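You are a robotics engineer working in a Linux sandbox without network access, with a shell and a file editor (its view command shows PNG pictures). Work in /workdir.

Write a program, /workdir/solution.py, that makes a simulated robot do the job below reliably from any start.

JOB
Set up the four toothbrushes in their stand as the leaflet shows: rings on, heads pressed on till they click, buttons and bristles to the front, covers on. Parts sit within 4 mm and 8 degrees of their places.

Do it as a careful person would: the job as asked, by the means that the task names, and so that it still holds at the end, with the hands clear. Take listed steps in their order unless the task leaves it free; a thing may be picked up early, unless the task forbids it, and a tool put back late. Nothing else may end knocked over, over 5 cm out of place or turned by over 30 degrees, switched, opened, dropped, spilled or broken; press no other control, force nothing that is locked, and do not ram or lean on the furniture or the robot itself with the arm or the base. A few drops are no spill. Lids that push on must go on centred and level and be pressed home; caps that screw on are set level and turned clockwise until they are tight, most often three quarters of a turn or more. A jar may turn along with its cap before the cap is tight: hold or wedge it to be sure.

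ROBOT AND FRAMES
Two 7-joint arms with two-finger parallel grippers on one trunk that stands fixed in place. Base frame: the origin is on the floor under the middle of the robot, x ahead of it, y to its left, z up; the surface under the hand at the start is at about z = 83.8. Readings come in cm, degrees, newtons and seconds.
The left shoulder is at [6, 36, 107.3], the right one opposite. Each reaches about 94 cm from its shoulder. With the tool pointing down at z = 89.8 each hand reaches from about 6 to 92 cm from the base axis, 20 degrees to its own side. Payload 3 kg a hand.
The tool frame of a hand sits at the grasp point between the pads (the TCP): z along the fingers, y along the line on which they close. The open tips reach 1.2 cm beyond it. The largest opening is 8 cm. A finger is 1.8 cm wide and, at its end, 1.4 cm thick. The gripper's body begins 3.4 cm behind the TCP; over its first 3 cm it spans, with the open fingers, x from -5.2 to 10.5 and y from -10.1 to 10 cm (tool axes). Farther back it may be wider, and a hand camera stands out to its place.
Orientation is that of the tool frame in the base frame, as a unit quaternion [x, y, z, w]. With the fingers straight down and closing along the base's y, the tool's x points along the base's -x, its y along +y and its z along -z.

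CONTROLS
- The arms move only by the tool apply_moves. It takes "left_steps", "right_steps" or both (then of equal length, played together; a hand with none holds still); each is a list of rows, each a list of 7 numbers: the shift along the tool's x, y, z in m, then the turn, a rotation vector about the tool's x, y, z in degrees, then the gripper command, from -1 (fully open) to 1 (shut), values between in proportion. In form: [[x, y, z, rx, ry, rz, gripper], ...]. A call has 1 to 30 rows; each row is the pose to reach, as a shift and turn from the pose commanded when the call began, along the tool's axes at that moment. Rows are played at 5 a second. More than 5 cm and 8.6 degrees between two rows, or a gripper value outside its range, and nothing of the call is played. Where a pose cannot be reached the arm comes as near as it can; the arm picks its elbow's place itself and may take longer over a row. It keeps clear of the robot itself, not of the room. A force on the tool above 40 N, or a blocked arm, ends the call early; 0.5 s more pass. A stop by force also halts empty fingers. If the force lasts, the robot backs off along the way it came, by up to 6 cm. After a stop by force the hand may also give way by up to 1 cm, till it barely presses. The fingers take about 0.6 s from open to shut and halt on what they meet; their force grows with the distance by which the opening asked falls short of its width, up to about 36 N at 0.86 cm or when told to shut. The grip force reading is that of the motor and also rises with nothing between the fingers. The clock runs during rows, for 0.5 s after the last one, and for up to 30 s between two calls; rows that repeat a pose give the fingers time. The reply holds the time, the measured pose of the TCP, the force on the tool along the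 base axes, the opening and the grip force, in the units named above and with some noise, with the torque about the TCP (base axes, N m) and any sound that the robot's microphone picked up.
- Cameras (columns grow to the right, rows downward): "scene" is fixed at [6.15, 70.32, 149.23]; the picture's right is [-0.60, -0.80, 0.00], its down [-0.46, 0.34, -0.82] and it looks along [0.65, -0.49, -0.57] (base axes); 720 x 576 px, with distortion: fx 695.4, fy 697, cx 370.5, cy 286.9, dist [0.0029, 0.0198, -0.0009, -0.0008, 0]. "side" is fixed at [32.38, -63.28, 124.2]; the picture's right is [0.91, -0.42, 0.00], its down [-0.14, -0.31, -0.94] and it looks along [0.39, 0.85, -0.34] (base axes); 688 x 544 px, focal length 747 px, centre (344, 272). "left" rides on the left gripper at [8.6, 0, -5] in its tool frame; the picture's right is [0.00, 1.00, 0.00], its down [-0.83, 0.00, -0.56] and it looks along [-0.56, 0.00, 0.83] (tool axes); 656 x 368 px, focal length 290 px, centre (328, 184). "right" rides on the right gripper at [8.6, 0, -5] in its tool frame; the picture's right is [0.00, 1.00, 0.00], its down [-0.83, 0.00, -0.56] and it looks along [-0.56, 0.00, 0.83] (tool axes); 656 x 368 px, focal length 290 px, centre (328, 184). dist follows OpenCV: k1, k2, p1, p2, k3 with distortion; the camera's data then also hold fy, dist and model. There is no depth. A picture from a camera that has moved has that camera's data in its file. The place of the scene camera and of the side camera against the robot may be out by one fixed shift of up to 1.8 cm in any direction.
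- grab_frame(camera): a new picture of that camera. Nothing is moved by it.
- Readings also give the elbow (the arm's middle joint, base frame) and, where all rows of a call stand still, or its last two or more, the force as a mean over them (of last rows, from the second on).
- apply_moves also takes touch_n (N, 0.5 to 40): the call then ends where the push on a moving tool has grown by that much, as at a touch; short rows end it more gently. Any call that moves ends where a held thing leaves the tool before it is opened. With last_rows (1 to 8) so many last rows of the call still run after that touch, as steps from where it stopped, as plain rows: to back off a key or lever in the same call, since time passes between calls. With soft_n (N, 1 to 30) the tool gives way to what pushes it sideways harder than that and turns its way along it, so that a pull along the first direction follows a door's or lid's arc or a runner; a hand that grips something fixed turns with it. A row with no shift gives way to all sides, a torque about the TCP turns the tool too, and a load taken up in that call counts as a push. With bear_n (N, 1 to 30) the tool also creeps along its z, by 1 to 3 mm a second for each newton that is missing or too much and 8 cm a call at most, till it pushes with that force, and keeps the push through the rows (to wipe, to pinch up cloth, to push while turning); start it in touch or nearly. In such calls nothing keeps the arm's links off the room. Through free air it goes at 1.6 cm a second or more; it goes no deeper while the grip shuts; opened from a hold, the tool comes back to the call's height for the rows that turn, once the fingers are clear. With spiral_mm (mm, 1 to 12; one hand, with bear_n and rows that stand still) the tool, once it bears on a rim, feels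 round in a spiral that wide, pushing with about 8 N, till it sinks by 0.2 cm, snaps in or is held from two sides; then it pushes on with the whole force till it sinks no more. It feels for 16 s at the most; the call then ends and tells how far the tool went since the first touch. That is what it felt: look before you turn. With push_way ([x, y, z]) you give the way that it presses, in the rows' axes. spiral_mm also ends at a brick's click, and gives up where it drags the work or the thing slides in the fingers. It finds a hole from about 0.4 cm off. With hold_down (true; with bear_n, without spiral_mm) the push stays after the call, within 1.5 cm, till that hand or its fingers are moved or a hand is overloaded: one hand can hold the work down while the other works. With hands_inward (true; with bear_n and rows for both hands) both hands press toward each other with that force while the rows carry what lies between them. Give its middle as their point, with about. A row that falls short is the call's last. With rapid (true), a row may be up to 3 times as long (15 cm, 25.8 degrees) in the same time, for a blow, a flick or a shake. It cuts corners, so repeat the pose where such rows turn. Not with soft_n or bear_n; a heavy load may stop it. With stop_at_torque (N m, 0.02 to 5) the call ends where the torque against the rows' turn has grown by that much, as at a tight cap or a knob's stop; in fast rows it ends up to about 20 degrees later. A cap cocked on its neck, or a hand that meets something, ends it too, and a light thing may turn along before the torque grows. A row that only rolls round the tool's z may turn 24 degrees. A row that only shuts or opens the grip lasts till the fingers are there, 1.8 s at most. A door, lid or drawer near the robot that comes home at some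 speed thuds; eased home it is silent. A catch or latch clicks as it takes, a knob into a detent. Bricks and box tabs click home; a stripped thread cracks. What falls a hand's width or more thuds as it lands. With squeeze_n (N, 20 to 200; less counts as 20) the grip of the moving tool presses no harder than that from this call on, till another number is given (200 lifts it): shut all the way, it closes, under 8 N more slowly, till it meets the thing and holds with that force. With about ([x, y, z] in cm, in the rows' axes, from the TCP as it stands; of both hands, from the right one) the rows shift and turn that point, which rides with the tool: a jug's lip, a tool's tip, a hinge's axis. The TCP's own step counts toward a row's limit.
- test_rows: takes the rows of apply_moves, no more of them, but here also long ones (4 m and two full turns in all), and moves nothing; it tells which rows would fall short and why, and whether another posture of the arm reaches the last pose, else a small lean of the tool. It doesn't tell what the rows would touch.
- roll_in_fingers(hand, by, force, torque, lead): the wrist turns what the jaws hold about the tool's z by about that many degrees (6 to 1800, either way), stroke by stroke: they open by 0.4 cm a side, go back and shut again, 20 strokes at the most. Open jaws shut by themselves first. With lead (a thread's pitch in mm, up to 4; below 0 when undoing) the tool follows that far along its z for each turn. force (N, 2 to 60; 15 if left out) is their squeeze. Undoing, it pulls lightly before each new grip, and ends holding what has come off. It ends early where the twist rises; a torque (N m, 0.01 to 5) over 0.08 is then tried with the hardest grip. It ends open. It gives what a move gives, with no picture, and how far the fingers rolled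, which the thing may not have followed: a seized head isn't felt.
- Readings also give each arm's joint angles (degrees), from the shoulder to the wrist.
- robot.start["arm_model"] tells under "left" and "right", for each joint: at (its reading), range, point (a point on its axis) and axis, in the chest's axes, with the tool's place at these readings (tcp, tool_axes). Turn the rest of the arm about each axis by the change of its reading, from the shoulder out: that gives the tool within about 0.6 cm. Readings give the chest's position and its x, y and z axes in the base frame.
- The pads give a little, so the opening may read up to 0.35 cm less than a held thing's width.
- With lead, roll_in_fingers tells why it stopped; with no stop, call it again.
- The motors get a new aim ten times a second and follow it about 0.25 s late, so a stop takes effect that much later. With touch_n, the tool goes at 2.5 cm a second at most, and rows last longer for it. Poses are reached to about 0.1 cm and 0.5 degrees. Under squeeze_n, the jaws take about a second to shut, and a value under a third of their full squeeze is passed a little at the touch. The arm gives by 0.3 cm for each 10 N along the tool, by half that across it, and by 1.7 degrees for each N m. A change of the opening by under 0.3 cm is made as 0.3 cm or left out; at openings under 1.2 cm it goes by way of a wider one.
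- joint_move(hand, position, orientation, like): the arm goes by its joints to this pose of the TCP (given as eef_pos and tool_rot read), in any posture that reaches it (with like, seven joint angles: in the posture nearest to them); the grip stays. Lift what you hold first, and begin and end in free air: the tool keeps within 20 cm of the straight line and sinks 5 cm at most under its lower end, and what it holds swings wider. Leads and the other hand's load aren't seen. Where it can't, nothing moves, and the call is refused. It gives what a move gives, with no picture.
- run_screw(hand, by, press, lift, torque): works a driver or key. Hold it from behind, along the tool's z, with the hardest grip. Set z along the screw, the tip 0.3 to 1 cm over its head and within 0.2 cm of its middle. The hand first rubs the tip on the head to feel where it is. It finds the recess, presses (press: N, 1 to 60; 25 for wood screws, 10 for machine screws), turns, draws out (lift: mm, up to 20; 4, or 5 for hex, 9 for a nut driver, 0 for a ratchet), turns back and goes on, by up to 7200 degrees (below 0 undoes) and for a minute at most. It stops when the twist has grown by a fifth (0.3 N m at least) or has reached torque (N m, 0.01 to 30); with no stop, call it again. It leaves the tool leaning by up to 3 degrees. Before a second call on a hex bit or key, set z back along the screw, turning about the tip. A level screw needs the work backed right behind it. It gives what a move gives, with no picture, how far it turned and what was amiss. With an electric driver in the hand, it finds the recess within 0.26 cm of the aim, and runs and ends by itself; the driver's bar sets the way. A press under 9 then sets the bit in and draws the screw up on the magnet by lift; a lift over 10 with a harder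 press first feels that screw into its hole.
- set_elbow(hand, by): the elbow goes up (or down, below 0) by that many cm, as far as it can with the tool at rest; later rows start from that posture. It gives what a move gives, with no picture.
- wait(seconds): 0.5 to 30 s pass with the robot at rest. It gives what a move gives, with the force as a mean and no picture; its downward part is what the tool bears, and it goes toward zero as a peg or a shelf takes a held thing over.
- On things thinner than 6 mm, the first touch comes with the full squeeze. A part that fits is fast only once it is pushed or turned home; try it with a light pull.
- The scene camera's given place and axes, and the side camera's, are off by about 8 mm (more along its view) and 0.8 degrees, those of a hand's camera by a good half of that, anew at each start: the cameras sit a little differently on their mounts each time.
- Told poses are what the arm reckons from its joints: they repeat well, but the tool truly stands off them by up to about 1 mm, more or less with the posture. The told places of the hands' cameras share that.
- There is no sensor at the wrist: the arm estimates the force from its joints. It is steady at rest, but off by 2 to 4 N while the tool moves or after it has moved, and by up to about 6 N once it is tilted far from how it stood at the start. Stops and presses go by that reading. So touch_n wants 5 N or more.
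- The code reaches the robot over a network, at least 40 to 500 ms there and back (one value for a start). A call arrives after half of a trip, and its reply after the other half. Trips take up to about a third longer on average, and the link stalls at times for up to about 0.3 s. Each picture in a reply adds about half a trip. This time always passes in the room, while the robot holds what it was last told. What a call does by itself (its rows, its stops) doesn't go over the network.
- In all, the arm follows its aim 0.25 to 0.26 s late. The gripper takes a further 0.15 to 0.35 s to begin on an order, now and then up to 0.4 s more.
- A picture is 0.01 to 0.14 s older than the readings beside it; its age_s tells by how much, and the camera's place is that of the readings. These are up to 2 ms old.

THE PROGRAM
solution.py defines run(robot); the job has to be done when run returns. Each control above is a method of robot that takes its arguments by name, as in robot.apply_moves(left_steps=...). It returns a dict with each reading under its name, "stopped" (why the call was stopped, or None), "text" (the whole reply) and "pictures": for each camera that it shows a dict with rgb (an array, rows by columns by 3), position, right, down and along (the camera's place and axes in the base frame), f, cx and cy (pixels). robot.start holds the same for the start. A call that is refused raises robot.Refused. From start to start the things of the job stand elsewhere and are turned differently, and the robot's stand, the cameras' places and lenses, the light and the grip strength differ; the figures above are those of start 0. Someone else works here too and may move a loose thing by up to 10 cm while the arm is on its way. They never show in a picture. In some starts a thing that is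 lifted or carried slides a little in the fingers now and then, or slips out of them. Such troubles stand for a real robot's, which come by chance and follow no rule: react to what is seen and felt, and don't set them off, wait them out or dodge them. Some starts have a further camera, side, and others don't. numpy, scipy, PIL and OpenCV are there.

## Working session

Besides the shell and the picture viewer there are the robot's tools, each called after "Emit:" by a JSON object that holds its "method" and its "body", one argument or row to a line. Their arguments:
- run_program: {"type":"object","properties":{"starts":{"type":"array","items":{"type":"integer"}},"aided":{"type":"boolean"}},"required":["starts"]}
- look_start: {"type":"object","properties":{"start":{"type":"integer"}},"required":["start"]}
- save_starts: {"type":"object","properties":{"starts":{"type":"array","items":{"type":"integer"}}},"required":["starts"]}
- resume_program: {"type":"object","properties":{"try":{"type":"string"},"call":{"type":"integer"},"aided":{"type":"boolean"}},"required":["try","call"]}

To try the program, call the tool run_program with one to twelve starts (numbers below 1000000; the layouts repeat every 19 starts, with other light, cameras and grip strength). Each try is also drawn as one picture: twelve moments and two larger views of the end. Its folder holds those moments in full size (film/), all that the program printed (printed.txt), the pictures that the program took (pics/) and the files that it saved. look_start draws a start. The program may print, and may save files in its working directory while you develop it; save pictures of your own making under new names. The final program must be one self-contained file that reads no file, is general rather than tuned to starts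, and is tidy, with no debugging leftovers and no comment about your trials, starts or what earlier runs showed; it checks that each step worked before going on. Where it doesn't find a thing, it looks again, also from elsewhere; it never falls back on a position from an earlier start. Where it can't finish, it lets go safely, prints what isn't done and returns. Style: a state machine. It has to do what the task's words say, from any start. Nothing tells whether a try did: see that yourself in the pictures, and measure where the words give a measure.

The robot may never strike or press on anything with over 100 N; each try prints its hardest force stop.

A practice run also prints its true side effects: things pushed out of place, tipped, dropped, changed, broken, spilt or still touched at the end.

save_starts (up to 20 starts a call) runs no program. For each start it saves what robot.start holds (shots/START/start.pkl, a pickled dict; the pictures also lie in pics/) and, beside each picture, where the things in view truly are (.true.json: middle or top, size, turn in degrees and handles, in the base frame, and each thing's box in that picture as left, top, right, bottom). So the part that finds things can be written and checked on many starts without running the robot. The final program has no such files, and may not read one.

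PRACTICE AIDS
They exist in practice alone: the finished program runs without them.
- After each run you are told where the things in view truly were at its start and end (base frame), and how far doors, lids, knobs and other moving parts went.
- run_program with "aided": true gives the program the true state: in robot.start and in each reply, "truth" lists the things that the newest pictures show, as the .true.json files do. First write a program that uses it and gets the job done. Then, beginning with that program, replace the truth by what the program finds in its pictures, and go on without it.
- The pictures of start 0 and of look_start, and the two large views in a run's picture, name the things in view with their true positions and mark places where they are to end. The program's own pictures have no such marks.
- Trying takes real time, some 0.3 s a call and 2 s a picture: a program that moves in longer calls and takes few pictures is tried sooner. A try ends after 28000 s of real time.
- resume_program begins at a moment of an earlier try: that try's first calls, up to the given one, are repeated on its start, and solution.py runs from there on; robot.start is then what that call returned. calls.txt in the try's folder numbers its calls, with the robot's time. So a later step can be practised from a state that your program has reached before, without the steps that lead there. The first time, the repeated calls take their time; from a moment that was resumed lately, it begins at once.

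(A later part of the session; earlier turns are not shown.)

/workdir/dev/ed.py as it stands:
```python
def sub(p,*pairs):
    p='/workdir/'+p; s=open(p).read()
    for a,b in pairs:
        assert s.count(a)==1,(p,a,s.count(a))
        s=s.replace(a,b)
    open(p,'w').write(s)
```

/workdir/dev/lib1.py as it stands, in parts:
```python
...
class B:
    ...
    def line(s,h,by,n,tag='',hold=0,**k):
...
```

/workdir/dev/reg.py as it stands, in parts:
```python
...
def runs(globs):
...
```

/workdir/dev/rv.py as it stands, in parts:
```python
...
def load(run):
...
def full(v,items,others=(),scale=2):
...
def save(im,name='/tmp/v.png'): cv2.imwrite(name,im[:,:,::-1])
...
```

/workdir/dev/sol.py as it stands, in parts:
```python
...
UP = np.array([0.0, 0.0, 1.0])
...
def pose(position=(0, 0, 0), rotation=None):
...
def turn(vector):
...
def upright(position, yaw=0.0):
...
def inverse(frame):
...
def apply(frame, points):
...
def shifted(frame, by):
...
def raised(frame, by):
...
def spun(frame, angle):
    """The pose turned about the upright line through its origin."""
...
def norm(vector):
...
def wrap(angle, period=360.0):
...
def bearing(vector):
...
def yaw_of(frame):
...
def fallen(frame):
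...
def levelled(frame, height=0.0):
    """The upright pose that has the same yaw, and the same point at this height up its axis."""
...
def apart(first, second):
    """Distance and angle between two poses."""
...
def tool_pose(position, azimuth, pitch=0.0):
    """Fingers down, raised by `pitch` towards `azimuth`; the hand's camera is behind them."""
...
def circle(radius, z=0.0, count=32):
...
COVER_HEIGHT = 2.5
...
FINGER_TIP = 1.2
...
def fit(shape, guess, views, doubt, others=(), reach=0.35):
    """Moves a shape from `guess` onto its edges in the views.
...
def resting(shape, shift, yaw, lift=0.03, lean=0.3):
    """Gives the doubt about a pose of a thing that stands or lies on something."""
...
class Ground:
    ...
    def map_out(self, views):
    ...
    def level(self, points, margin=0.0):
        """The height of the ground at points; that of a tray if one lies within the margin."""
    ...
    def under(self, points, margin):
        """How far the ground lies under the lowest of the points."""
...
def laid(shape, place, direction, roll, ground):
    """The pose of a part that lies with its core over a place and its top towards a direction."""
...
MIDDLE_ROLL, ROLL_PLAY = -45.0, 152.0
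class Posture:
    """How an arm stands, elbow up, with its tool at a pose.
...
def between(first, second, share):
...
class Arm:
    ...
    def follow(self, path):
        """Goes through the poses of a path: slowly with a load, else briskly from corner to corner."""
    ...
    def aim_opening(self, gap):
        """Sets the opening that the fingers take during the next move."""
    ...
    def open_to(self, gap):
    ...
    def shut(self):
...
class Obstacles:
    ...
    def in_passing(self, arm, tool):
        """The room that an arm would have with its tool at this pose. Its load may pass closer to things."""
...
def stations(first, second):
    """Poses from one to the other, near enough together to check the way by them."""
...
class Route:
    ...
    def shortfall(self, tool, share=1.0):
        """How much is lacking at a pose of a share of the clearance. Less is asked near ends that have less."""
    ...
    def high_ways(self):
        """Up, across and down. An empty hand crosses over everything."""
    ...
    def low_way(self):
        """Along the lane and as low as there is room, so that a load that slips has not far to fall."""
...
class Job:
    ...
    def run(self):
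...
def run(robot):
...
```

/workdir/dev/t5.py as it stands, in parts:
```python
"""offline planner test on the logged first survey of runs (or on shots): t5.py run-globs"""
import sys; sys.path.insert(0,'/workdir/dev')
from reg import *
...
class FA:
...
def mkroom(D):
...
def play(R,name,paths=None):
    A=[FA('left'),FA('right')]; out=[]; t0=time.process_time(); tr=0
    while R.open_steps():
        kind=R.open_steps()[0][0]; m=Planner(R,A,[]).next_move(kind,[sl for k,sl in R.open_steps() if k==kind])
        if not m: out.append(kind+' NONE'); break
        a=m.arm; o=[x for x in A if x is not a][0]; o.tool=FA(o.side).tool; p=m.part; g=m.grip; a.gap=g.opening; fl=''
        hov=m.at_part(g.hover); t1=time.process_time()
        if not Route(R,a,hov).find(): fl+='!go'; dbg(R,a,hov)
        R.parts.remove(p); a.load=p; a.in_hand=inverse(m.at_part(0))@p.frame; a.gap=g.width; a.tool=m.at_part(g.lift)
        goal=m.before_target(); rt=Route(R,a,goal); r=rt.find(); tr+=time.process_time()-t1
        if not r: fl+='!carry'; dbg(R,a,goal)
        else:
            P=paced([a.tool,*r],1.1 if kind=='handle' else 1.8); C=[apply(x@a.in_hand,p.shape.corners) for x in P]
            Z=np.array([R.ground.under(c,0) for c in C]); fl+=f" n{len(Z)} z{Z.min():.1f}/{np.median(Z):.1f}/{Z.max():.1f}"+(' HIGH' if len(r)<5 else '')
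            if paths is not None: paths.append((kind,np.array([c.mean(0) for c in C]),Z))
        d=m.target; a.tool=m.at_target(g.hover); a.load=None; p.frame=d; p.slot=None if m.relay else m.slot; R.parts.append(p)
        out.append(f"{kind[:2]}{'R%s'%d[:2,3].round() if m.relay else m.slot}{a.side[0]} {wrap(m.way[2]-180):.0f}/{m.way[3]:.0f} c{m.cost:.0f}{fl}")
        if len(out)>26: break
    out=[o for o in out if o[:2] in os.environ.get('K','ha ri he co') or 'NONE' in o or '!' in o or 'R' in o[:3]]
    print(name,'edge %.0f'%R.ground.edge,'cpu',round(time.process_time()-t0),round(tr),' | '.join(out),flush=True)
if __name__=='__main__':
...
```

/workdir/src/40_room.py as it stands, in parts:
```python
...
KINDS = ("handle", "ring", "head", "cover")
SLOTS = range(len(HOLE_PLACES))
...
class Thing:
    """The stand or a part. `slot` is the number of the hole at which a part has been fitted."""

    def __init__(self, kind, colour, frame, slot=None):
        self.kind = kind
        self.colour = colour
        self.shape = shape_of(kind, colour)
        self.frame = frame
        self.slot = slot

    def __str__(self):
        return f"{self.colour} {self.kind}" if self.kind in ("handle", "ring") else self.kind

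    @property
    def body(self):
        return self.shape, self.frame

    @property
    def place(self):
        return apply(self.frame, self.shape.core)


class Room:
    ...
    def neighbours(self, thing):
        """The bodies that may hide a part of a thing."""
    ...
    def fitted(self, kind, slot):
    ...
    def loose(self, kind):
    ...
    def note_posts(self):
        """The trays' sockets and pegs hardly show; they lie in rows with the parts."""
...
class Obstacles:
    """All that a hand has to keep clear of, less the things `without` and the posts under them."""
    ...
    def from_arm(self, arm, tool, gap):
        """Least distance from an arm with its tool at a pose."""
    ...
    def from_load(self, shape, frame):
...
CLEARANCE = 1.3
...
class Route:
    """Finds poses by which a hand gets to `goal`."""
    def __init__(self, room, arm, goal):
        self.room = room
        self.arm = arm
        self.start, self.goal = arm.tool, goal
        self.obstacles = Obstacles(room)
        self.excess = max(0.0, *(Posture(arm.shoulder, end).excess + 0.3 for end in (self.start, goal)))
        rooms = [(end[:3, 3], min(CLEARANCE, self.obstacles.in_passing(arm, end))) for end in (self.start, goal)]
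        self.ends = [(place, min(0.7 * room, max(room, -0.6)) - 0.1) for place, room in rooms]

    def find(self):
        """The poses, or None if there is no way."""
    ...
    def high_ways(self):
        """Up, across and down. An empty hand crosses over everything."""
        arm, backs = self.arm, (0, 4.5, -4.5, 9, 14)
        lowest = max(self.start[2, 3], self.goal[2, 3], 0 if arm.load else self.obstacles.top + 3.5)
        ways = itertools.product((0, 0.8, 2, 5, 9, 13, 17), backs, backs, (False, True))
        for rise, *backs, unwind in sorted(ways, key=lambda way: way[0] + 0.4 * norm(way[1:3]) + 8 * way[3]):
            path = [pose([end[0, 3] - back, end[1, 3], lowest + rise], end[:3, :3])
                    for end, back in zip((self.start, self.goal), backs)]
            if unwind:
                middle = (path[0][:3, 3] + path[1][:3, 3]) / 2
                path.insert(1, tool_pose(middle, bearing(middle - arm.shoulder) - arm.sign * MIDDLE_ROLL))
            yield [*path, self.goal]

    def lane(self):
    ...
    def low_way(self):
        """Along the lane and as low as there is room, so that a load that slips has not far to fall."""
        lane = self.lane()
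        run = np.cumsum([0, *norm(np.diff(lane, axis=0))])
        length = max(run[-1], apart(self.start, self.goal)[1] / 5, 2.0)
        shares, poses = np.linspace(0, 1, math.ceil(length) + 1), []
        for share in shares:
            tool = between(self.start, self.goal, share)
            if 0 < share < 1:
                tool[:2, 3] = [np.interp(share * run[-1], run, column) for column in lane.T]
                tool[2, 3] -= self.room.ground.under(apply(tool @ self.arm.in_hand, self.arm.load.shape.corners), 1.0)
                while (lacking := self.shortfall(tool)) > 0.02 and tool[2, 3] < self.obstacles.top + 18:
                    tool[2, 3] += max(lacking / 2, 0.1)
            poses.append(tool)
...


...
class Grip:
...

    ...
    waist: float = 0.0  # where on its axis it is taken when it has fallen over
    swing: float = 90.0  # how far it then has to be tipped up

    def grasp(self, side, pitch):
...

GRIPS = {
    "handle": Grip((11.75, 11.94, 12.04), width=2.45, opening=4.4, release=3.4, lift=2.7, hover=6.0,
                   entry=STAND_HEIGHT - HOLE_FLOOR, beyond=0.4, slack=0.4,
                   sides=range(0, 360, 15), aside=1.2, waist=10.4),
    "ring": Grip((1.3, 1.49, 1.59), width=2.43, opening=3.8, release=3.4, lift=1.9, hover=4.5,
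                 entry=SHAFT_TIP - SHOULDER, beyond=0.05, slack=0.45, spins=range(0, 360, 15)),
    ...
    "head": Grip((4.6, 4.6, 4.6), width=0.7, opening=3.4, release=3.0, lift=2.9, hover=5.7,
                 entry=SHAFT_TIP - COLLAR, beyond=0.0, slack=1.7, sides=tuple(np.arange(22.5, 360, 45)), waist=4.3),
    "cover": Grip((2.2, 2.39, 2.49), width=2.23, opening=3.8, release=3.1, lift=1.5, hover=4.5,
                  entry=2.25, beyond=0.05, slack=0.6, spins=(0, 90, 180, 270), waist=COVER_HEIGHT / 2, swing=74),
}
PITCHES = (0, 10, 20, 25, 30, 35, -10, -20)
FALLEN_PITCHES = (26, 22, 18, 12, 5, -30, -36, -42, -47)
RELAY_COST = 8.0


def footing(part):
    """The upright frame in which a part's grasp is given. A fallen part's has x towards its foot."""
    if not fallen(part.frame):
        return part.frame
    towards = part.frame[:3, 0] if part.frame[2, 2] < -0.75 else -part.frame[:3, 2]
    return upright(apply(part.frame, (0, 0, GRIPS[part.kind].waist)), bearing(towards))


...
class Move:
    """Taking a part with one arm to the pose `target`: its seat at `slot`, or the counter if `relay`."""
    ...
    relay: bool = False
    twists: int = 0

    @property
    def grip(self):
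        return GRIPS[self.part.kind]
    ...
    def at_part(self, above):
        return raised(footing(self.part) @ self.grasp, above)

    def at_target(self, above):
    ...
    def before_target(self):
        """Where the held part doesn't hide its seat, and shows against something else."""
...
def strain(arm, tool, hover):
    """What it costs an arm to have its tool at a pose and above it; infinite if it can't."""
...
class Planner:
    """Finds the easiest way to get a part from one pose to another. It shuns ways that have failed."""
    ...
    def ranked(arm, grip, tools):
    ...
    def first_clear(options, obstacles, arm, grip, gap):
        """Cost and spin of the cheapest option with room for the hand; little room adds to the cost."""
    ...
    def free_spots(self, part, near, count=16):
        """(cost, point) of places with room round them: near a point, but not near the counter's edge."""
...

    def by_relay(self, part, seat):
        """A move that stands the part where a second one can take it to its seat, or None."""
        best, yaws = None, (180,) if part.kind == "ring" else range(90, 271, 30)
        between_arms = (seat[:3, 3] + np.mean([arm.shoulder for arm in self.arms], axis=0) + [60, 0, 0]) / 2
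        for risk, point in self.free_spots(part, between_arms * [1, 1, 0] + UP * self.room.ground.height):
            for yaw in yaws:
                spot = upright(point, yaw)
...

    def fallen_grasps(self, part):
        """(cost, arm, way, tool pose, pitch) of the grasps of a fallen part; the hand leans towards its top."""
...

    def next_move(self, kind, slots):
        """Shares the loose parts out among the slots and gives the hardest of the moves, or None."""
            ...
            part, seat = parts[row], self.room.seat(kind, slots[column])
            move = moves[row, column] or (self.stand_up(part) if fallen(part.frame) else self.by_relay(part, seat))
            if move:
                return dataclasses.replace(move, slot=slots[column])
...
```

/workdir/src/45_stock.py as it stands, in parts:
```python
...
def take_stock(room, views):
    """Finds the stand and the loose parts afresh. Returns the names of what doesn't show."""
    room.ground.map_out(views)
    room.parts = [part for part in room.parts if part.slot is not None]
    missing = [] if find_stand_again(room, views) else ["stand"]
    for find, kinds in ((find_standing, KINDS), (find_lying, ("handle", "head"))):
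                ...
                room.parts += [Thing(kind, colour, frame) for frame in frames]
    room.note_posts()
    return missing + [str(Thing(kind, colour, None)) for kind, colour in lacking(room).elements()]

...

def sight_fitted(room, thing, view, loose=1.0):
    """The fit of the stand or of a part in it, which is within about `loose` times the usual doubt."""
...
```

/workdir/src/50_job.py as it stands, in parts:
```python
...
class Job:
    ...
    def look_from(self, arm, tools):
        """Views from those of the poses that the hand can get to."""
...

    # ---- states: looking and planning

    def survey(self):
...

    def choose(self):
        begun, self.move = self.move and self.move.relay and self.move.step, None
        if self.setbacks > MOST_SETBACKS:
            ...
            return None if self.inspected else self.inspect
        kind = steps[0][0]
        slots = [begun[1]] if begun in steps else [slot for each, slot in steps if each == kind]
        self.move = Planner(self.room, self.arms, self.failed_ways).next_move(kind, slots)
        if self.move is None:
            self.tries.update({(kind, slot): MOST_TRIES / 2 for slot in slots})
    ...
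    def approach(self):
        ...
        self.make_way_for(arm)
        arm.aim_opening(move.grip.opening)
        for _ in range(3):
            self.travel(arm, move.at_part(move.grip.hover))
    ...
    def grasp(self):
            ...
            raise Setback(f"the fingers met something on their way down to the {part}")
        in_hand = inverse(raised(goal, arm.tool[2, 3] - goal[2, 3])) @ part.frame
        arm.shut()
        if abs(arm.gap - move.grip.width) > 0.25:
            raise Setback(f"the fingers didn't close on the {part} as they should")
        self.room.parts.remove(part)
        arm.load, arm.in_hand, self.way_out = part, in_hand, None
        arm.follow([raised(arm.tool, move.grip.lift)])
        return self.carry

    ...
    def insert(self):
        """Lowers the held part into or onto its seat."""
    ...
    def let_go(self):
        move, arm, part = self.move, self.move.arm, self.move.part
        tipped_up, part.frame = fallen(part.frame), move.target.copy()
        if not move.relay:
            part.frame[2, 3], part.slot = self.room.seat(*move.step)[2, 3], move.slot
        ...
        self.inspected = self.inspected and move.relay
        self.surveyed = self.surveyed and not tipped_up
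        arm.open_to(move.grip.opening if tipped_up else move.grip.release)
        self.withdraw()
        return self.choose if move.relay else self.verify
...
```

```bash
cd /workdir && cat > /tmp/e.py <<'EOF'
import sys,re; sys.path.insert(0,'/workdir/dev')
from ed import sub
s=open('/workdir/src/40_room.py').read()
a=s.index('    def fallen_grasps(self, part):'); b=s.index('    def next_move(self, kind, slots):')
s=s[:a]+'''    def fallen_grasps(self, part, frame, sides, pitches):
        """Moves, so far without a target, that take a part which lies at this pose."""
        grip, obstacles, base = GRIPS[part.kind], Obstacles(self.room, part), footing(part.kind, frame)
        short = self.room.ground.level(base[:3, 3]) + FINGER_TIP + 0.42 - base[2, 3]
        for arm, side, pitch in itertools.product(self.arms, sides, pitches):
            oblique = wrap(side, 90 if part.kind == "cover" else 180)
            slant = math.radians(abs(oblique))
            opening = max(grip.opening, (grip.girth + 1.2) / math.cos(slant) + 1.8 * math.tan(slant))
            depth = max(0.95 * (part.kind == "cover"), short / math.cos(math.radians(pitch)))
            grasp = tool_pose((0, 0, 0), side + 180 * (pitch < 0), pitch) @ pose((0, 0, -depth))
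            options = self.ranked(arm, grip, [(0, base @ grasp)] * (opening < 8))
            cost, way = self.first_clear(options, obstacles, arm, grip, opening)[0], (str(part), arm.side, side, pitch)
            if cost < np.inf:
                yield Move(arm, part, grasp, None, way, cost + abs(oblique) / 10 + 3 * self.failed.count(way),
                           relay=True, wider=opening - grip.opening, oblique=oblique)

    def stand_up(self, part, frame):
        """A move that tips a part up from this pose onto a free spot, or None. One that is upside down takes two."""
        grip, obstacles, best = GRIPS[part.kind], Obstacles(self.room, part), None
        moves = list(self.fallen_grasps(part, frame, grip.spins if frame[2, 2] < -0.75 else (0,), TIPPING_PITCHES))
        spots = self.free_spots(part, frame[:3, 3]) if moves else []
        for move, swing in itertools.product(sorted(moves, key=lambda move: move.cost), grip.swings):
            in_hand, pitch = inverse(footing(part.kind, frame) @ move.grasp) @ frame, move.way[3]
            tipped = tool_pose((0, 0, 0), 0, pitch - np.sign(pitch) * swing) @ in_hand
            tipped = levelled(tipped) if swing == 90 else tipped
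            tipped[:3, 3] -= [*apply(tipped, part.shape.middle)[:2], apply(tipped, part.shape.corners)[:, 2].min()]
            for risk, point in spots:
                least = move.cost + risk + norm(point - frame[:3, 3]) / 10 + (90 - swing) / 10
                if best is None or least < best.cost:
                    tools = [(yaw, upright(point, yaw) @ tipped @ inverse(in_hand)) for yaw in range(0, 360, 20)]
                    more, yaw = self.first_clear(self.ranked(move.arm, grip, tools), obstacles, move.arm, grip,
                                                 grip.opening)
                    if least + more < (best.cost if best else np.inf):
                        best = dataclasses.replace(move, target=upright(point, yaw) @ tipped, cost=least + more)
        return best

    def shift(self, part):
        """A move that takes a fallen part, as it lies, to where it can be tipped up. Or None."""
        grip, obstacles, ground = GRIPS[part.kind], Obstacles(self.room, part), self.room.ground
        moves = sorted(self.fallen_grasps(part, part.frame, range(0, 360, 15), SHIFTING_PITCHES),
                       key=lambda move: move.cost)
        lying = inverse(footing(part.kind, part.frame)) @ part.frame
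        for (_, point), yaw in itertools.product(self.free_spots(part, self.middle(part.place)), range(0, 360, 30)):
            target = upright(point, yaw) @ lying
            corners = apply(target, part.shape.corners)
            target[2, 3] -= ground.under(corners, 0)
            if (np.ptp(ground.level(corners, 1.0)) > 0 or corners[:, 0].min() < ground.edge + 3
                    or obstacles.from_load(part.shape, raised(target, 2)) < 1):
                continue
            for move in moves[:12]:
                options = self.ranked(move.arm, grip, [(0, target @ inverse(move.taken()) @ move.at_part(0))])
                if self.first_clear(options, obstacles, move.arm, grip, grip.opening)[0] < np.inf:
                    if self.stand_up(part, target):
                        return dataclasses.replace(move, target=target)
                    break
        return None

'''+s[b:]
open('/workdir/src/40_room.py','w').write(s)
sub('src/40_room.py',
('''            move = moves[row, column] or (self.stand_up(part) if fallen(part.frame) else self.by_relay(part, seat))
''','''            if fallen(part.frame):
                move = self.stand_up(part, part.frame) or self.shift(part)
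            else:
                move = moves[row, column] or self.by_relay(part, seat)
'''),
('''        between_arms = (seat[:3, 3] + np.mean([arm.shoulder for arm in self.arms], axis=0) + [60, 0, 0]) / 2
        for risk, point in self.free_spots(part, between_arms * [1, 1, 0] + UP * self.room.ground.height):
''','''        for risk, point in self.free_spots(part, self.middle(seat[:3, 3])):
'''),
('''    def by_relay(self, part, seat):
''','''    def middle(self, point):
        """The place on the counter half way from a point to where both arms reach well."""
        ahead = np.mean([arm.shoulder for arm in self.arms], axis=0) + [60, 0, 0]
        return np.append((point + ahead)[:2] / 2, self.room.ground.height)

    def by_relay(self, part, seat):
'''),
('''    swing: float = 90.0  # how far it then has to be tipped up
''','''    girth: float = 0.0  # how thick it is near there
    swings: tuple = (90,)  # how far it may be tipped to come to stand
'''),
('aside=1.2, waist=10.4)','aside=1.2, waist=10.4, girth=2.7)'),
('waist=4.3)','\n                 waist=4.5, girth=1.4)'),
('waist=COVER_HEIGHT / 2, swing=74)','\n                  waist=COVER_HEIGHT / 2, girth=2.5, swings=(74, 62))'),
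('''FALLEN_PITCHES = (26, 22, 18, 12, 5, -30, -36, -42, -47)
''','''TIPPING_PITCHES = (26, 22, 18, 12, 5, -30, -36, -42, -47)
SHIFTING_PITCHES = (0, 12, 25, -12, -25)
'''),
('''def footing(part):
    """The upright frame in which a part's grasp is given. A fallen part's has x towards its foot."""
    if not fallen(part.frame):
        return part.frame
    towards = part.frame[:3, 0] if part.frame[2, 2] < -0.75 else -part.frame[:3, 2]
    return upright(apply(part.frame, (0, 0, GRIPS[part.kind].waist)), bearing(towards))
''','''def footing(kind, frame):
    """The upright frame in which the grasp of a part is given. A fallen part's has x towards its foot."""
    if not fallen(frame):
        return frame
    towards = frame[:3, 0] if frame[2, 2] < -0.75 else -frame[:3, 2]
    return upright(apply(frame, (0, 0, GRIPS[kind].waist)), bearing(towards))
'''),
('''    twists: int = 0
''','''    twists: int = 0
    wider: float = 0.0  # how much more than usual the fingers open
    oblique: float = 0.0  # how far they turn a fallen part as they close
'''),
('''        return raised(footing(self.part) @ self.grasp, above)
''','''        return raised(footing(self.part.kind, self.part.frame) @ self.grasp, above)

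    def taken(self):
        """The part's pose once the fingers have closed on it."""
        base = footing(self.part.kind, self.part.frame)
        return spun(base, self.oblique) @ inverse(base) @ self.part.frame
'''),
('''    """The stand or a part. `slot` is the number of the hole at which a part has been fitted."""
''','''    """The stand or a part. `slot` is the number of the hole at which a part has been fitted.

    A cover is `in_doubt` while it isn't known which of its faces is the open one.
    """
'''),
('''        self.slot = slot

''','''        self.slot = slot
        self.in_doubt = False

'''))
sub('src/45_stock.py',
('''    room.ground.map_out(views)
''','''    room.ground.map_out(views)
    known, at_first = room.loose("cover"), room.stand is None
'''),
('''    room.note_posts()
''','''    for cover in [] if at_first else room.loose("cover"):
        same = next((old for old in known if norm((old.place - cover.place)[:2]) < 0.8), None)
        cover.in_doubt = same is None or same.in_doubt
        if same and fallen(same.frame) and not same.in_doubt:
            cover.frame = same.frame
    room.note_posts()
'''),
('''def sight_fitted(''','''def sight_cover(room, cover, views):
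    """The pose of a cover that may lie on any of its six faces."""
    shape, middle, fits = cover.shape, pose(cover.shape.middle), []
    for rotation in (np.eye(3), turn((180, 0, 0)), *(turn(UP * yaw) @ turn((0, 90, 0)) for yaw in range(0, 360, 90))):
        guess = cover.frame @ middle @ pose(rotation=rotation) @ inverse(middle)
        guess = raised(guess, -room.ground.under(apply(guess, shape.corners), 0))
        found = fit(shape, guess, views, resting(shape, 0.3, 8, 0.1, 1)(guess), room.neighbours(cover))
        found.score = (found.borne_out - np.where(found.colours == "mouth", 0.45, 0.6)).sum()
        fits.append(found)
    return max(fits, key=lambda found: found.score).frame


def sight_fitted('''))
sub('src/50_job.py',
('''    # ---- states: looking and planning
''','''    def corner_views(self, cover):
        """Close views of a cover from each of its corners that a hand can get to."""
        obstacles, last = Obstacles(self.room), None
        for corner in range(45, 360, 90):
            choices = [(np.inf, None, None)]
            for arm, pitch, distance in itertools.product(self.arms, (10, -5, -20), (5, 9, 14, 20)):
                tool = tool_pose(cover.place, yaw_of(cover.frame) + corner, pitch) @ pose((0, 0, -distance))
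                if obstacles.from_arm(arm, tool, 8) > 1:
                    choices.append((strain(arm, tool, 0) + distance / 2 - pitch / 10 - 2 * (arm is last), arm, tool))
            cost, last, tool = min(choices, key=lambda choice: choice[0])
            if cost < np.inf:
                yield from self.look_from(last, [tool])

    # ---- states: looking and planning
'''),
('''    def choose(self):
''','''    def examine(self):
        """Finds out which way up the covers lie that have strayed."""
        for cover in self.room.loose("cover"):
            if cover.in_doubt:
                cover.in_doubt = False
                cover.frame = sight_cover(self.room, cover, list(self.corner_views(cover)))
        return self.choose

    def choose(self):
'''),
('''        kind = steps[0][0]
''','''        kind = steps[0][0]
        if any(part.in_doubt for part in self.room.loose(kind)):
            return self.examine
'''),
('''        arm.aim_opening(move.grip.opening)
''','''        arm.aim_opening(move.grip.opening + move.wider)
'''),
('''goal[2, 3])) @ part.frame
        arm.shut()
        if abs(arm.gap - move.grip.width) > 0.25:
''','''goal[2, 3])) @ move.taken()
        arm.shut()
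        if not -0.25 < arm.gap - move.grip.width < 0.25 + 0.3 * fallen(part.frame) + move.wider:
'''),
('''        arm.follow([raised(arm.tool, move.grip.lift)])
''','''        arm.follow([raised(arm.tool, 1.0 if fallen(part.frame) else move.grip.lift)])
'''),
('''        tipped_up, part.frame = fallen(part.frame), move.target.copy()
''','''        was_fallen, part.frame = fallen(part.frame), move.target.copy()
        part.in_doubt = was_fallen and part.kind == "cover"
'''),
('''not tipped_up
        arm.open_to(move.grip.opening if tipped_up else move.grip.release)
''','''not was_fallen
        arm.open_to(move.grip.opening if was_fallen else move.grip.release)
'''))
EOF
python3 /tmp/e.py; python3 dev/build.py
cat > dev/t7.py <<'EOF'
"""offline: how often can a randomly fallen part be stood up: t7.py kind n runs"""
import sys; sys.path.insert(0,'/workdir/dev')
from t5 import *
kind,n=sys.argv[1],int(sys.argv[2]); rng=np.random.default_rng(1); tot=collections.Counter()
for name,D in runs(sys.argv[3:]):
    R=mkroom(D); G=R.ground
    for k in KINDS[:KINDS.index(kind)+1]:
        for sl in (SLOTS if k!=kind else (0,2)):
            p=next(p for p in R.loose(k) if p.colour==R.colours[k][sl]); p.frame=R.seat(k,sl); p.slot=sl
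    p=R.loose(kind)[0]; home=p.frame[:3,3].copy(); A=[FA('left'),FA('right')]; out=[]
    while len(out)<n:
        seat=R.seat(kind,1)[:3,3]; pl=(seat+(home-seat)*rng.uniform(0,1)**2)[:2]+rng.normal(size=2)*5
        if kind=='cover':
            r=[turn((180,0,0)),turn((0,90,0))][rng.random()<.8]; f=upright([*pl,0],rng.uniform(0,360))@pose(rotation=r)@pose(-p.shape.middle); f=raised(f,-G.under(apply(f,p.shape.corners),0))
        else: f=laid(p.shape,pl,rng.uniform(0,360),rng.uniform(0,360),G)
        O=Obstacles(R,p); c=apply(f,p.shape.corners)
        if O.from_load(p.shape,f)<0.1 or c[:,0].min()<G.edge or R.stand.shape.distance(apply(inverse(R.stand.frame),c))<0.05: continue
        p.frame=f; t0=time.process_time(); P=Planner(R,A,[]); m=P.stand_up(p,f); how='up'
        if not m: m=P.shift(p); how='shift' if m else 'NONE'
        if m:
            a=m.arm; a.gap=m.grip.opening+m.wider; a.tool=FA(a.side).tool
            if not Route(R,a,m.at_part(m.grip.hover)).find(): how+='!go'
            R.parts.remove(p); a.load=p; a.in_hand=inverse(m.at_part(0))@m.taken(); a.gap=m.grip.width; a.tool=m.at_part(1.0)
            if not Route(R,a,m.before_target()).find(): how+='!carry'
            R.parts.append(p); a.load=None
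        tot[how]+=1; loc=apply(inverse(R.stand.frame),footing(kind,f)[:3,3])
        out.append(f"{how}({loc[0]:.0f},{loc[1]:.0f})"+(f"o{abs(m.oblique):.0f}" if m and m.oblique else '')+f" {time.process_time()-t0:.0f}s")
    print(name,R.stand.frame[:2,3].round(),'edge %.0f'%G.edge,' | '.join(out),flush=True)
print(kind,dict(tot))
EOF
export OMP_NUM_THREADS=1; (timeout 570 python3 dev/t7.py head 8 023 021_start2 021_start7 > /tmp/o1 2>&1 & timeout 570 python3 dev/t7.py cover 8 023 021_start2 021_start7 > /tmp/o2 2>&1; wait); cat /tmp/o1 /tmp/o2
```

```text
023_start14 [82. 18.] edge 65 shift(1,22)o30 5s | NONE(7,-8) 5s | NONE(-4,16) 0s | up(10,7) 5s | up(2,20) 1s | shift!carry(7,-8)o30 21s | NONE(-1,22) 1s | shift(-5,36)o30 3s
023_start15 [80.  5.] edge 65 shift(4,15) 5s | shift(9,-0)o15 8s | shift!carry(9,8) 21s | shift(1,22) 5s | shift(7,8) 10s | shift(-3,17)o45 3s | shift(8,3)o30 13s | shift(-4,25) 5s
023_start16 [73.  7.] edge 60 shift(8,2) 20s | shift(-10,12) 9s | NONE(-5,5) 2s | shift!carry(-12,13)o30 12s | NONE(-7,-3) 1s | NONE(-11,11) 1s | NONE(-6,1) 2s | NONE(-7,-4) 1s
023_start17 [78. 12.] edge 65 NONE(-5,16) 0s | NONE(-10,-0) 0s | NONE(-7,10) 0s | NONE(-6,-0) 1s | NONE(-7,-1) 1s | shift(11,-4)o30 9s | shift(8,7)o30 6s | NONE(-10,4) 0s
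021_start2 [82. 16.] edge 65 shift(9,24)o15 2s | shift(7,6) 8s | shift(10,33) 3s | shift(6,16)o15 5s | up(9,-2) 6s | NONE(3,26) 0s | shift(9,31) 3s | shift(9,41)o45 2s
021_start7 [75.  5.] edge 56 up(8,17) 7s | shift(9,8) 19s | shift(7,29)o30 2s | shift(11,-5)o15 13s | up!carry(13,7) 11s | up(4,42) 1s | shift(2,38)o45 3s | shift(10,2)o15 10s
head {'shift': 24, 'NONE': 15, 'up': 5, 'shift!carry': 3, 'up!carry': 1}
023_start14 [82. 18.] edge 65 shift(1,20) 2s | up(5,10) 5s | shift(5,17) 4s | shift(2,28) 4s | up(9,15) 4s | up!go(2,17) 10s | up(6,-7) 10s | NONE(-6,-0) 1s
023_start15 [80.  5.] edge 65 shift(-3,15)o45 9s | shift(-3,16)o30 8s | up(12,6) 7s | up(-7,19) 3s | shift(5,10) 11s | up(6,-9) 7s | up(-3,39) 3s | up(11,4) 9s
023_start16 [73.  7.] edge 60 up(5,7) 8s | NONE(-5,4) 5s | up(-2,18) 13s | shift(7,8) 18s | up(11,-6) 1s | up(5,-4) 5s | up(-7,12) 15s | shift(5,-0)o15 12s
023_start17 [78. 12.] edge 65 up(13,8) 16s | up!go!carry(9,35) 18s | up(7,-3) 7s | up(3,20) 3s | NONE(-4,13) 0s | up(6,9) 6s | shift(8,14)o15 12s | up(14,43) 4s
021_start2 [82. 16.] edge 65 shift(5,-1)o15 13s | up(9,12) 4s | NONE(-5,11) 0s | shift(11,4) 18s | shift(8,4) 13s | up(13,7) 6s | shift(6,1)o30 12s | shift!carry(6,-5)o30 22s
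021_start7 [75.  5.] edge 56 up(15,28) 5s | up(4,28) 5s | up(6,-1) 5s | shift(6,-0) 12s | shift(6,5)o30 12s | shift(5,16)o15 20s | up(12,35) 6s | up(-0,18) 3s
cover {'shift': 16, 'up': 25, 'up!go': 1, 'NONE': 4, 'up!go!carry': 1, 'shift!carry': 1}
```

```bash
cd /workdir; cat dev/t6.py; python3 - <<'EOF'
import sys; sys.path.insert(0,'/workdir/dev')
from ed import sub
sub('dev/t7.py',("how+='!go'","how+='!go'; why(R,a,m.at_part(m.grip.hover))"),("how+='!carry'","how+='!carry'; why(R,a,m.before_target())"),
("kind,n=","""def why(R,a,goal):
    r=Route(R,a,goal); print('  WHY',a.side,'load',a.load,[ (t[:3,3].round(1),round(bearing(t[:3,1])-90),round(math.degrees(math.acos(-t[2,2]))),round(Posture(a.shoulder,t).roll),round(r.obstacles.in_passing(a,t),2)) for t in (a.tool,goal)])
    ways=([r.low_way()] if a.load else [])+list(r.high_ways())[:400:90]
    for path in ways:
        P=[t for x,y in zip([r.start,*path],path) for t in stations(x,y)[1:]]; e=[Posture(a.shoulder,t).excess for t in P]; s=[r.shortfall(t,.3) for t in P]
        print('     n',len(P),'excess %.1f@%d'%(max(e),np.argmax(e)),'short %.2f@%d'%(max(s),np.argmax(s)))
kind,n="""))
EOF
export OMP_NUM_THREADS=1; (timeout 570 python3 dev/t7.py head 8 023_start1[456] > /tmp/o1 2>&1 & timeout 570 python3 dev/t7.py cover 8 023  > /tmp/o2 2>&1; wait); grep -v ^02 /tmp/o1 /tmp/o2 | cut -c8-220
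```

```text
import sys; sys.path.insert(0,'/workdir/dev')
from rv import *
ims=[];cases=[]
for run in sorted(glob.glob('/workdir/runs/01[56]_*')):
    D=load(run.split('/')[-1]) if False else None
    D=pickle.load(open(run+'/log.pkl','rb')); D['cam']={}
    for s,(e,g) in D['cams'].items(): c=Camera(); c.error=e; c.gain=g; D['cam'][s]=c
    for i,l in enumerate(D['log']):
        if l['state']=='align' and any(k=='head' for k,_,_ in l['loads'].values()):
            R,a,v=state(D,i); f=a.held_body()[1]
            t=[t for t in l['truth'] if 'head' in t['name'] and norm(np.array(t['centre'])-apply(f,(0,0,3.6)))<1]
            cases.append((run.split('/')[-1],i,l,D['cams'],D['backdrop'],t[0]['yaw']-90 if t else None))
            ims.append(np.clip(v.rgb[300:,270:400]*400,0,255).astype(np.uint8))
pickle.dump(cases,open('/workdir/dev/heads.pkl','wb'))
while len(ims)%9: ims.append(ims[0]*0)
save(np.vstack([np.hstack(ims[i:i+9]) for i in range(0,len(ims),9)])); print(len(cases))
:  WHY left load head [(array([74.6, 25.8, 86.4]), 18, 12, 32, np.float64(0.92)), (array([71.2, 11.9, 86.2]), -210, 12, -189, np.float64(0.59))]
:     n 77 excess 2.7@51 short -0.33@69
:     n 36 excess 2.7@24 short 2.81@18
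:     n 49 excess 2.8@32 short -0.49@48
:     n 57 excess 2.6@43 short 3.33@52
:     n 62 excess 2.8@39 short -0.49@61
:  WHY right load head [(array([71.8, -2.4, 86.4]), 10, 0, 18, np.float64(0.85)), (array([ 78., -11.,  87.]), -150, 0, -191, np.float64(1.03))]
:     n 87 excess 2.7@63 short -0.68@0
:     n 38 excess 2.8@28 short 3.31@16
:     n 54 excess 2.7@38 short 1.31@44
:     n 65 excess 2.7@51 short 3.19@36
:     n 62 excess 2.8@40 short 0.96@58
:  WHY right load head [(array([ 78.3, -10. ,  87.2]), -201, 25, -121, np.float64(-1.24)), (array([ 75.8, -13. ,  87. ]), -180, 25, -149, np.float64(1.17))]
:     n 12 excess -0.6@10 short 0.29@0
:     n 9 excess -0.6@8 short 0.27@0
:     n 22 excess -0.6@21 short 2.54@7
:     n 86 excess 2.7@29 short 2.69@6
:     n 87 excess 2.7@28 short 2.62@7
:head {'shift': 11, 'NONE': 8, 'up': 2, 'shift!carry': 3}
:  WHY right load None [(array([ 61., -52., 111.]), 0, 12, -15, np.float64(26.19)), (array([79.6, -0. , 91. ]), -111, 47, 99, np.float64(1.72))]
:     n 84 excess 0.8@66 short -1.48@83
:     n 98 excess 1.0@75 short -1.48@97
:     n 105 excess 1.3@86 short -1.48@104
:     n 104 excess 0.9@79 short -1.48@103
:  WHY right load None [(array([ 61., -52., 111.]), 0, 12, -15, np.float64(26.19)), (array([ 78.6, -24.5,  91.2]), -171, 12, -180, np.float64(2.67))]
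:     n 74 excess 2.7@43 short -2.43@73
:     n 90 excess 2.8@53 short -2.43@89
:     n 98 excess 7.0@79 short -2.43@97
:     n 94 excess 2.6@57 short -2.43@93
:  WHY right load cover [(array([ 78.6, -24.5,  87.7]), -171, 12, -180, np.float64(1.72)), (array([ 77.9, -23.7,  87.6]), -100, 50, 70, np.float64(1.48))]
:     n 23 excess 2.6@10 short -0.67@11
:     n 19 excess 2.7@8 short -1.07@9
:     n 34 excess 2.6@17 short -1.23@33
:     n 68 excess 2.7@22 short -0.69@64
:     n 65 excess 2.6@21 short -1.23@64
:cover {'shift': 9, 'up': 18, 'up!go': 1, 'NONE': 3, 'up!go!carry': 1}
```

```bash
cd /workdir && cat > /tmp/e.py <<'EOF'
import sys,re; sys.path.insert(0,'/workdir/dev')
from ed import sub
sub('src/40_room.py',
('''        rooms = [(end[:3, 3], min(CLEARANCE, self.obstacles.in_passing(arm, end))) for end in (self.start, goal)]
        self.ends = [(place, min(0.7 * room, max(room, -0.6)) - 0.1) for place, room in rooms]
''','''        first, last = (min(CLEARANCE, self.obstacles.in_passing(arm, end)) for end in (self.start, goal))
        self.ends = [(self.start[:3, 3], min(0.7 * first, first) - 0.1), (goal[:3, 3], max(0.7 * last, -0.4) - 0.1)]
        self.whole_turns = min((0, -1, 1), key=self.roll_needed)

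    def on_way(self, share, whole_turns):
        """A pose between start and goal. With a whole turn added the wrist goes the long way round."""
        return spun(between(self.start, self.goal, share), 360 * whole_turns * share)

    def roll_needed(self, whole_turns):
        postures = [Posture(self.arm.shoulder, self.on_way(share, whole_turns)) for share in np.linspace(0, 1, 25)]
        return round(max(ROLL_PLAY, *(abs(posture.roll - MIDDLE_ROLL) for posture in postures)))
'''),
('''        ways = itertools.product((0, 0.8, 2, 5, 9, 13, 17), backs, backs, (False, True))
        for rise, *backs, unwind in sorted(ways, key=lambda way: way[0] + 0.4 * norm(way[1:3]) + 8 * way[3]):
            path = [pose([end[0, 3] - back, end[1, 3], lowest + rise], end[:3, :3])
                    for end, back in zip((self.start, self.goal), backs)]
            if unwind:
                middle = (path[0][:3, 3] + path[1][:3, 3]) / 2
                path.insert(1, tool_pose(middle, bearing(middle - arm.shoulder) - arm.sign * MIDDLE_ROLL))
            yield [*path, self.goal]
''','''        tools = {share: self.on_way(share, self.whole_turns) for share in np.linspace(0, 1, 2 + abs(self.whole_turns))}
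        ways = itertools.product((0, 0.8, 2, 5, 9, 13, 17), backs, backs)
        for rise, *backs in sorted(ways, key=lambda way: way[0] + 0.4 * norm(way[1:])):
            yield [*(shifted(tool, (-np.interp(share, (0, 1), backs), 0, lowest + rise - tool[2, 3]))
                     for share, tool in tools.items()), self.goal]
'''),
('''        length = max(run[-1], apart(self.start, self.goal)[1] / 5, 2.0)
''','''        length = max(run[-1], abs(apart(self.start, self.goal)[1] - 360 * abs(self.whole_turns)) / 5, 2.0)
'''),
('''            tool = between(self.start, self.goal, share)
''','''            tool = self.on_way(share, self.whole_turns)
'''))
sub('src/40_room.py',('np.linspace(0, 1, 2 + abs(self.whole_turns))}','np.linspace(0, 1, 4 if self.whole_turns else 2)}'))
EOF
python3 /tmp/e.py; python3 dev/build.py
cat > dev/t8.py <<'EOF'
"""draw the carry lanes: t8.py runs"""
import sys; sys.path.insert(0,'/workdir/dev')
from t5 import *
ims=[]; S=7; COL=dict(handle=(0,0,0),ring=(0,160,0),head=(220,0,0),cover=(0,0,255))
for name,D in runs(sys.argv[2:]):
    R=mkroom(D); P=[]; im=np.full((46*S,116*S,3),255,np.uint8); px=lambda p:(int((68-p[1])*S),int((99-p[0])*S))
    for p in Obstacles(R).points[::3]: cv2.circle(im,px(p),1,(190,190,190),-1)
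    cv2.line(im,px((R.ground.edge,70)),px((R.ground.edge,-60)),(0,0,0)); n,o=R.backdrop
    w=lambda y:(-(o+n[2]*R.ground.height+n[1]*y)/n[0],y); cv2.line(im,px(w(70)),px(w(-60)),(200,120,0))
    play(R,name,P)
    for k,C,Z in P:
        for c,z in zip(C,Z): cv2.circle(im,px(c),1 if z<4 else 2,COL[k],-1)
    cv2.putText(im,name,(5,15),0,.5,(0,0,0)); ims.append(im)
save(np.vstack(ims),sys.argv[1])
EOF
export OMP_NUM_THREADS=1 K=xx; (python3 dev/t8.py /tmp/a.png 023_start1[567] 2>&1 | cut -c1-250 & python3 dev/t8.py /tmp/b.png 021_start[27] 016_start9 2>&1 | cut -c1-250; wait); python3 -c "
import cv2,numpy as np; cv2.imwrite('/tmp/v.png',np.hstack([cv2.imread('/tmp/a.png'),cv2.imread('/tmp/b.png')]))"
```

```text
021_start2 edge 65 cpu 51 27 heR[75. 12.]r 68/30 c8 n18 z0.7/1.5/3.3 | heR[76.  7.]r 22/25 c7 n30 z0.2/0.9/2.9
021_start7 edge 56 cpu 45 31 
016_start9 edge 60 cpu 37 23 
023_start15 edge 65 cpu 73 25 heR[73.  0.]r -22/10 c11 n36 z0.5/3.0/12.3
023_start16 edge 60 cpu 62 27 heR[68. 12.]r -22/10 c7 n47 z0.5/4.6/8.9
023_start17 edge 65 cpu 86 28 heR[74.  1.]r 68/25 c10 n12 z0.8/1.6/2.9 | heR[72.  7.]r 22/20 c9 n43 z0.5/0.8/3.6
```

View /tmp/v.png

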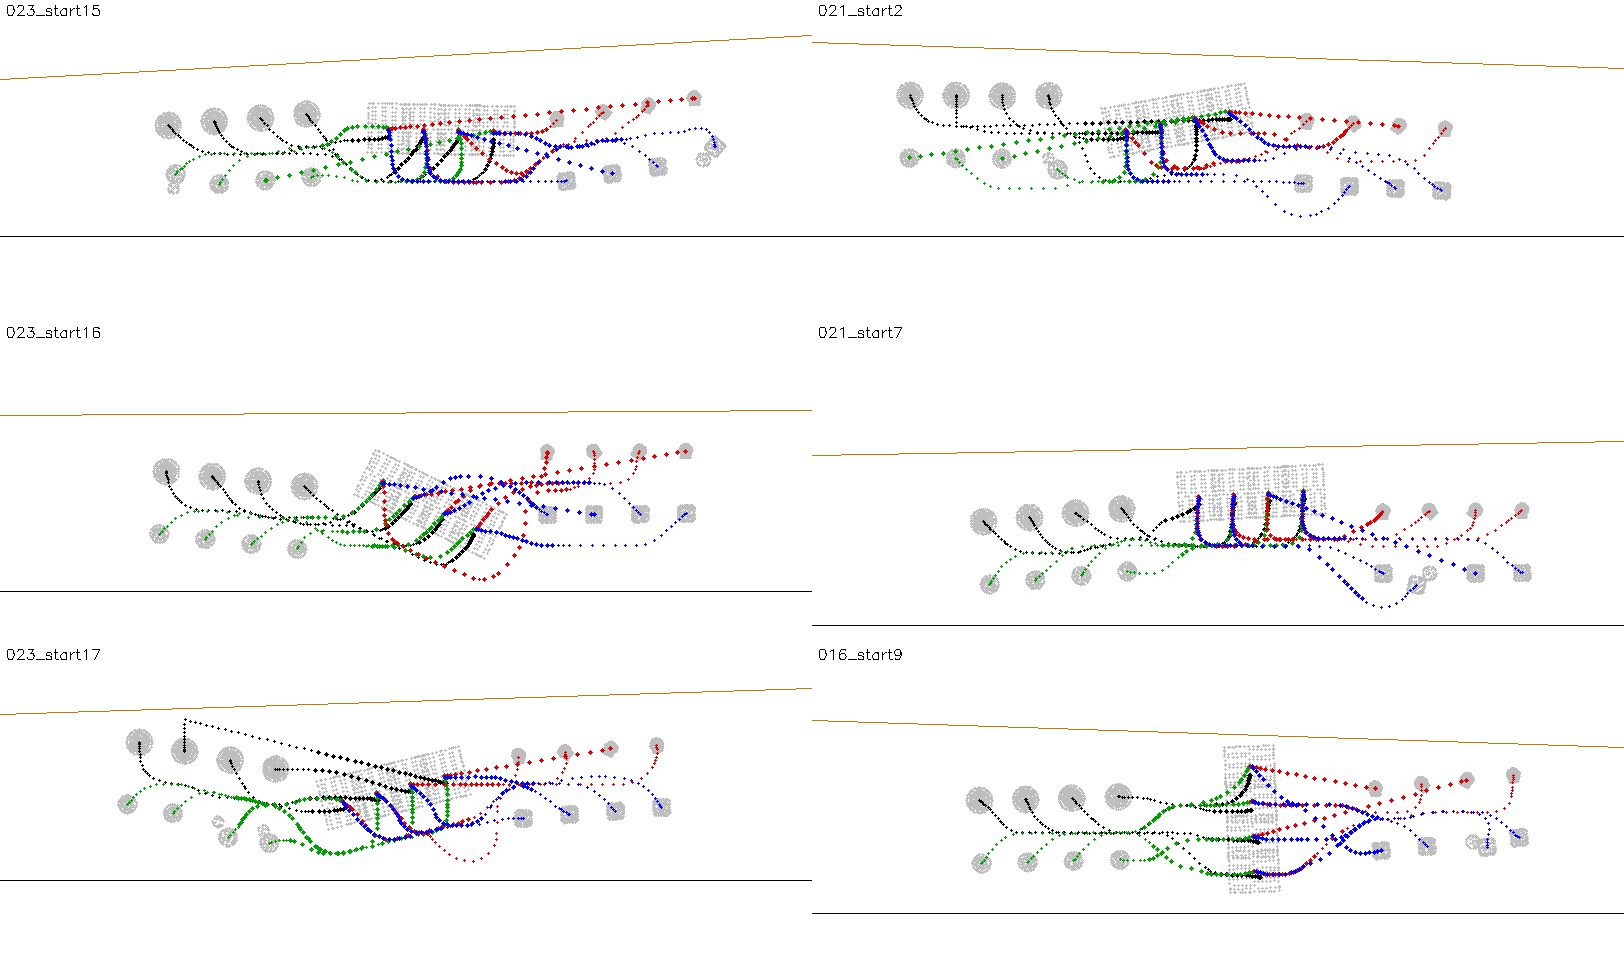

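```bash
cd /workdir && cat > /tmp/t9.py <<'EOF'
import sys; sys.path.insert(0,'/workdir/dev')
from t5 import *
import sol
_f=Route.find
def find(self):
    r=_f(self)
    if self.arm.load and r and len(r)<6:
        path=self.low_way(); P=[t for x,y in zip([self.start,*path],path) for t in stations(x,y)[1:]]; a=self.arm
        e=[Posture(a.shoulder,t).excess for t in P]; s=[self.shortfall(t,.55) for t in P]; k=np.argmax(s); t=P[k]; O=self.obstacles; po=Posture(a.shoulder,P[np.argmax(e)])
        print('   ',a.load,a.side,'n',len(P),'excess %.1f@%d (stretch %.1f roll %.0f) lim %.1f'%(max(e),np.argmax(e),po.stretch,po.roll,self.excess),'short %.2f@%d'%(max(s),k),'arm %.2f load %.2f'%(O.from_arm(a,t,a.span),O.from_load(a.load.shape,t@a.in_hand)),t[:3,3].round(1),self.start[:3,3].round(1),self.goal[:3,3].round(1))
    return r
Route.find=find
for name,D in runs(sys.argv[1:]): play(mkroom(D),name)
EOF
export OMP_NUM_THREADS=1 K=xx; (python3 /tmp/t9.py 023_start1[567] 2>&1 | cut -c1-200 > /tmp/o1 & python3 /tmp/t9.py 021_start[27] 016_start9 2>&1 | cut -c1-200 > /tmp/o2; wait); cat /tmp/o1 /tmp/o2
```

```text
    orange ring left n 92 excess 0.4@16 (stretch 48.4 roll 65) lim 0.0 short -0.34@4 arm 1.06 load 0.37 [71.8 28.7 87.8] [73.2 30.1 88.1] [ 80.3  -2.5 102. ]
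    head right n 67 excess 1.5@33 (stretch 55.0 roll 1) lim 0.0 short -0.57@48 arm 1.28 load 2.25 [73.8  7.6 91.9] [ 85.1 -31.2  92.1] [ 80.7  12.5 105. ]
    cover right n 74 excess 0.3@36 (stretch 56.4 roll -31) lim 0.0 short -0.56@68 arm 1.91 load 0.61 [ 78.2   2.1 107.8] [ 74.2 -19.5  88.6] [ 80.1   2.5 108. ]
023_start15 edge 65 cpu 76 29 heR[73.  0.]r -22/10 c11 n36 z0.5/3.0/12.3
    head right n 57 excess 1.1@12 (stretch 52.3 roll -10) lim 0.0 short -0.59@5 arm 3.39 load 0.65 [ 76.8 -29.3  89.7] [ 80.7 -30.   92.1] [ 74.1   8.8 105. ]
    cover left n 72 excess 1.6@44 (stretch 48.4 roll 19) lim 0.0 short -0.46@64 arm 1.17 load 2.16 [ 71.6  13.5 106.1] [ 71.5 -16.9  88.5] [ 76.   13.4 108. ]
023_start16 edge 60 cpu 66 32 heR[68. 12.]r -22/10 c7 n47 z0.5/4.6/8.9
    purple handle left n 57 excess 0.4@28 (stretch 47.7 roll 27) lim 0.0 short -0.59@9 arm 1.64 load 0.65 [77.9 38.7 97.1] [83.7 41.6 99.4] [ 79.1   4.2 100.2]
    head right n 59 excess 0.1@16 (stretch 58.4 roll 19) lim 0.0 short -0.59@10 arm 3.36 load 0.65 [ 80.  -16.8  89.7] [ 84.1 -19.3  92.1] [ 80.2   4.5 105. ]
023_start17 edge 65 cpu 81 27 heR[74.  1.]r 68/25 c10 n12 z0.8/1.6/2.9 | heR[72.  7.]r 22/20 c9 n43 z0.5/0.8/3.6
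    purple handle left n 59 excess 0.2@30 (stretch 50.4 roll 25) lim 0.0 short -0.58@3 arm 2.03 load 0.65 [82.6 46.3 99.3] [85.3 47.4 99.4] [ 81.9   8.2 100.2]
    orange ring left n 61 excess 0.9@11 (stretch 48.1 roll -31) lim 0.0 short -0.37@2 arm 0.79 load 0.50 [74.8 39.6 87.9] [76.3 40.9 88.1] [ 83.1   8.4 102. ]
    green ring left n 63 excess 0.0@10 (stretch 50.8 roll 8) lim 0.0 short -0.37@2 arm 0.94 load 0.40 [74.9 52.8 87.7] [76.4 54.1 88. ] [ 82.2  13.3 101.9]
    head right n 68 excess 0.7@21 (stretch 56.9 roll 40) lim 0.0 short -0.59@22 arm 2.42 load 0.65 [76.1 -8.2 89.7] [ 81.1 -15.9  92.1] [ 83.1   8.4 105. ]
021_start2 edge 65 cpu 56 33 heR[75. 12.]r 68/30 c8 n18 z0.7/1.5/3.3 | heR[76.  7.]r 22/25 c7 n30 z0.2/0.9/2.9
    cover right n 85 excess 0.2@46 (stretch 52.3 roll -21) lim 0.0 short -0.53@63 arm 1.25 load 12.54 [68.   0.2 98.6] [ 63.1 -26.8  88.5] [ 74.4   2.7 108. ]
021_start7 edge 56 cpu 48 33 
    head right n 51 excess 0.2@13 (stretch 56.7 roll 40) lim 0.0 short -0.58@31 arm 1.30 load 10.48 [76.3 -0.5 99.1] [ 78.4 -12.5  92.1] [ 81.5   5.5 105. ]
    head right n 82 excess 0.9@42 (stretch 54.2 roll 6) lim 0.0 short -0.59@9 arm 1.96 load 0.65 [ 75.9 -25.3  89.7] [ 79.7 -25.6  92.1] [ 71.5   5.1 105. ]
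016_start9 edge 60 cpu 40 26 
```

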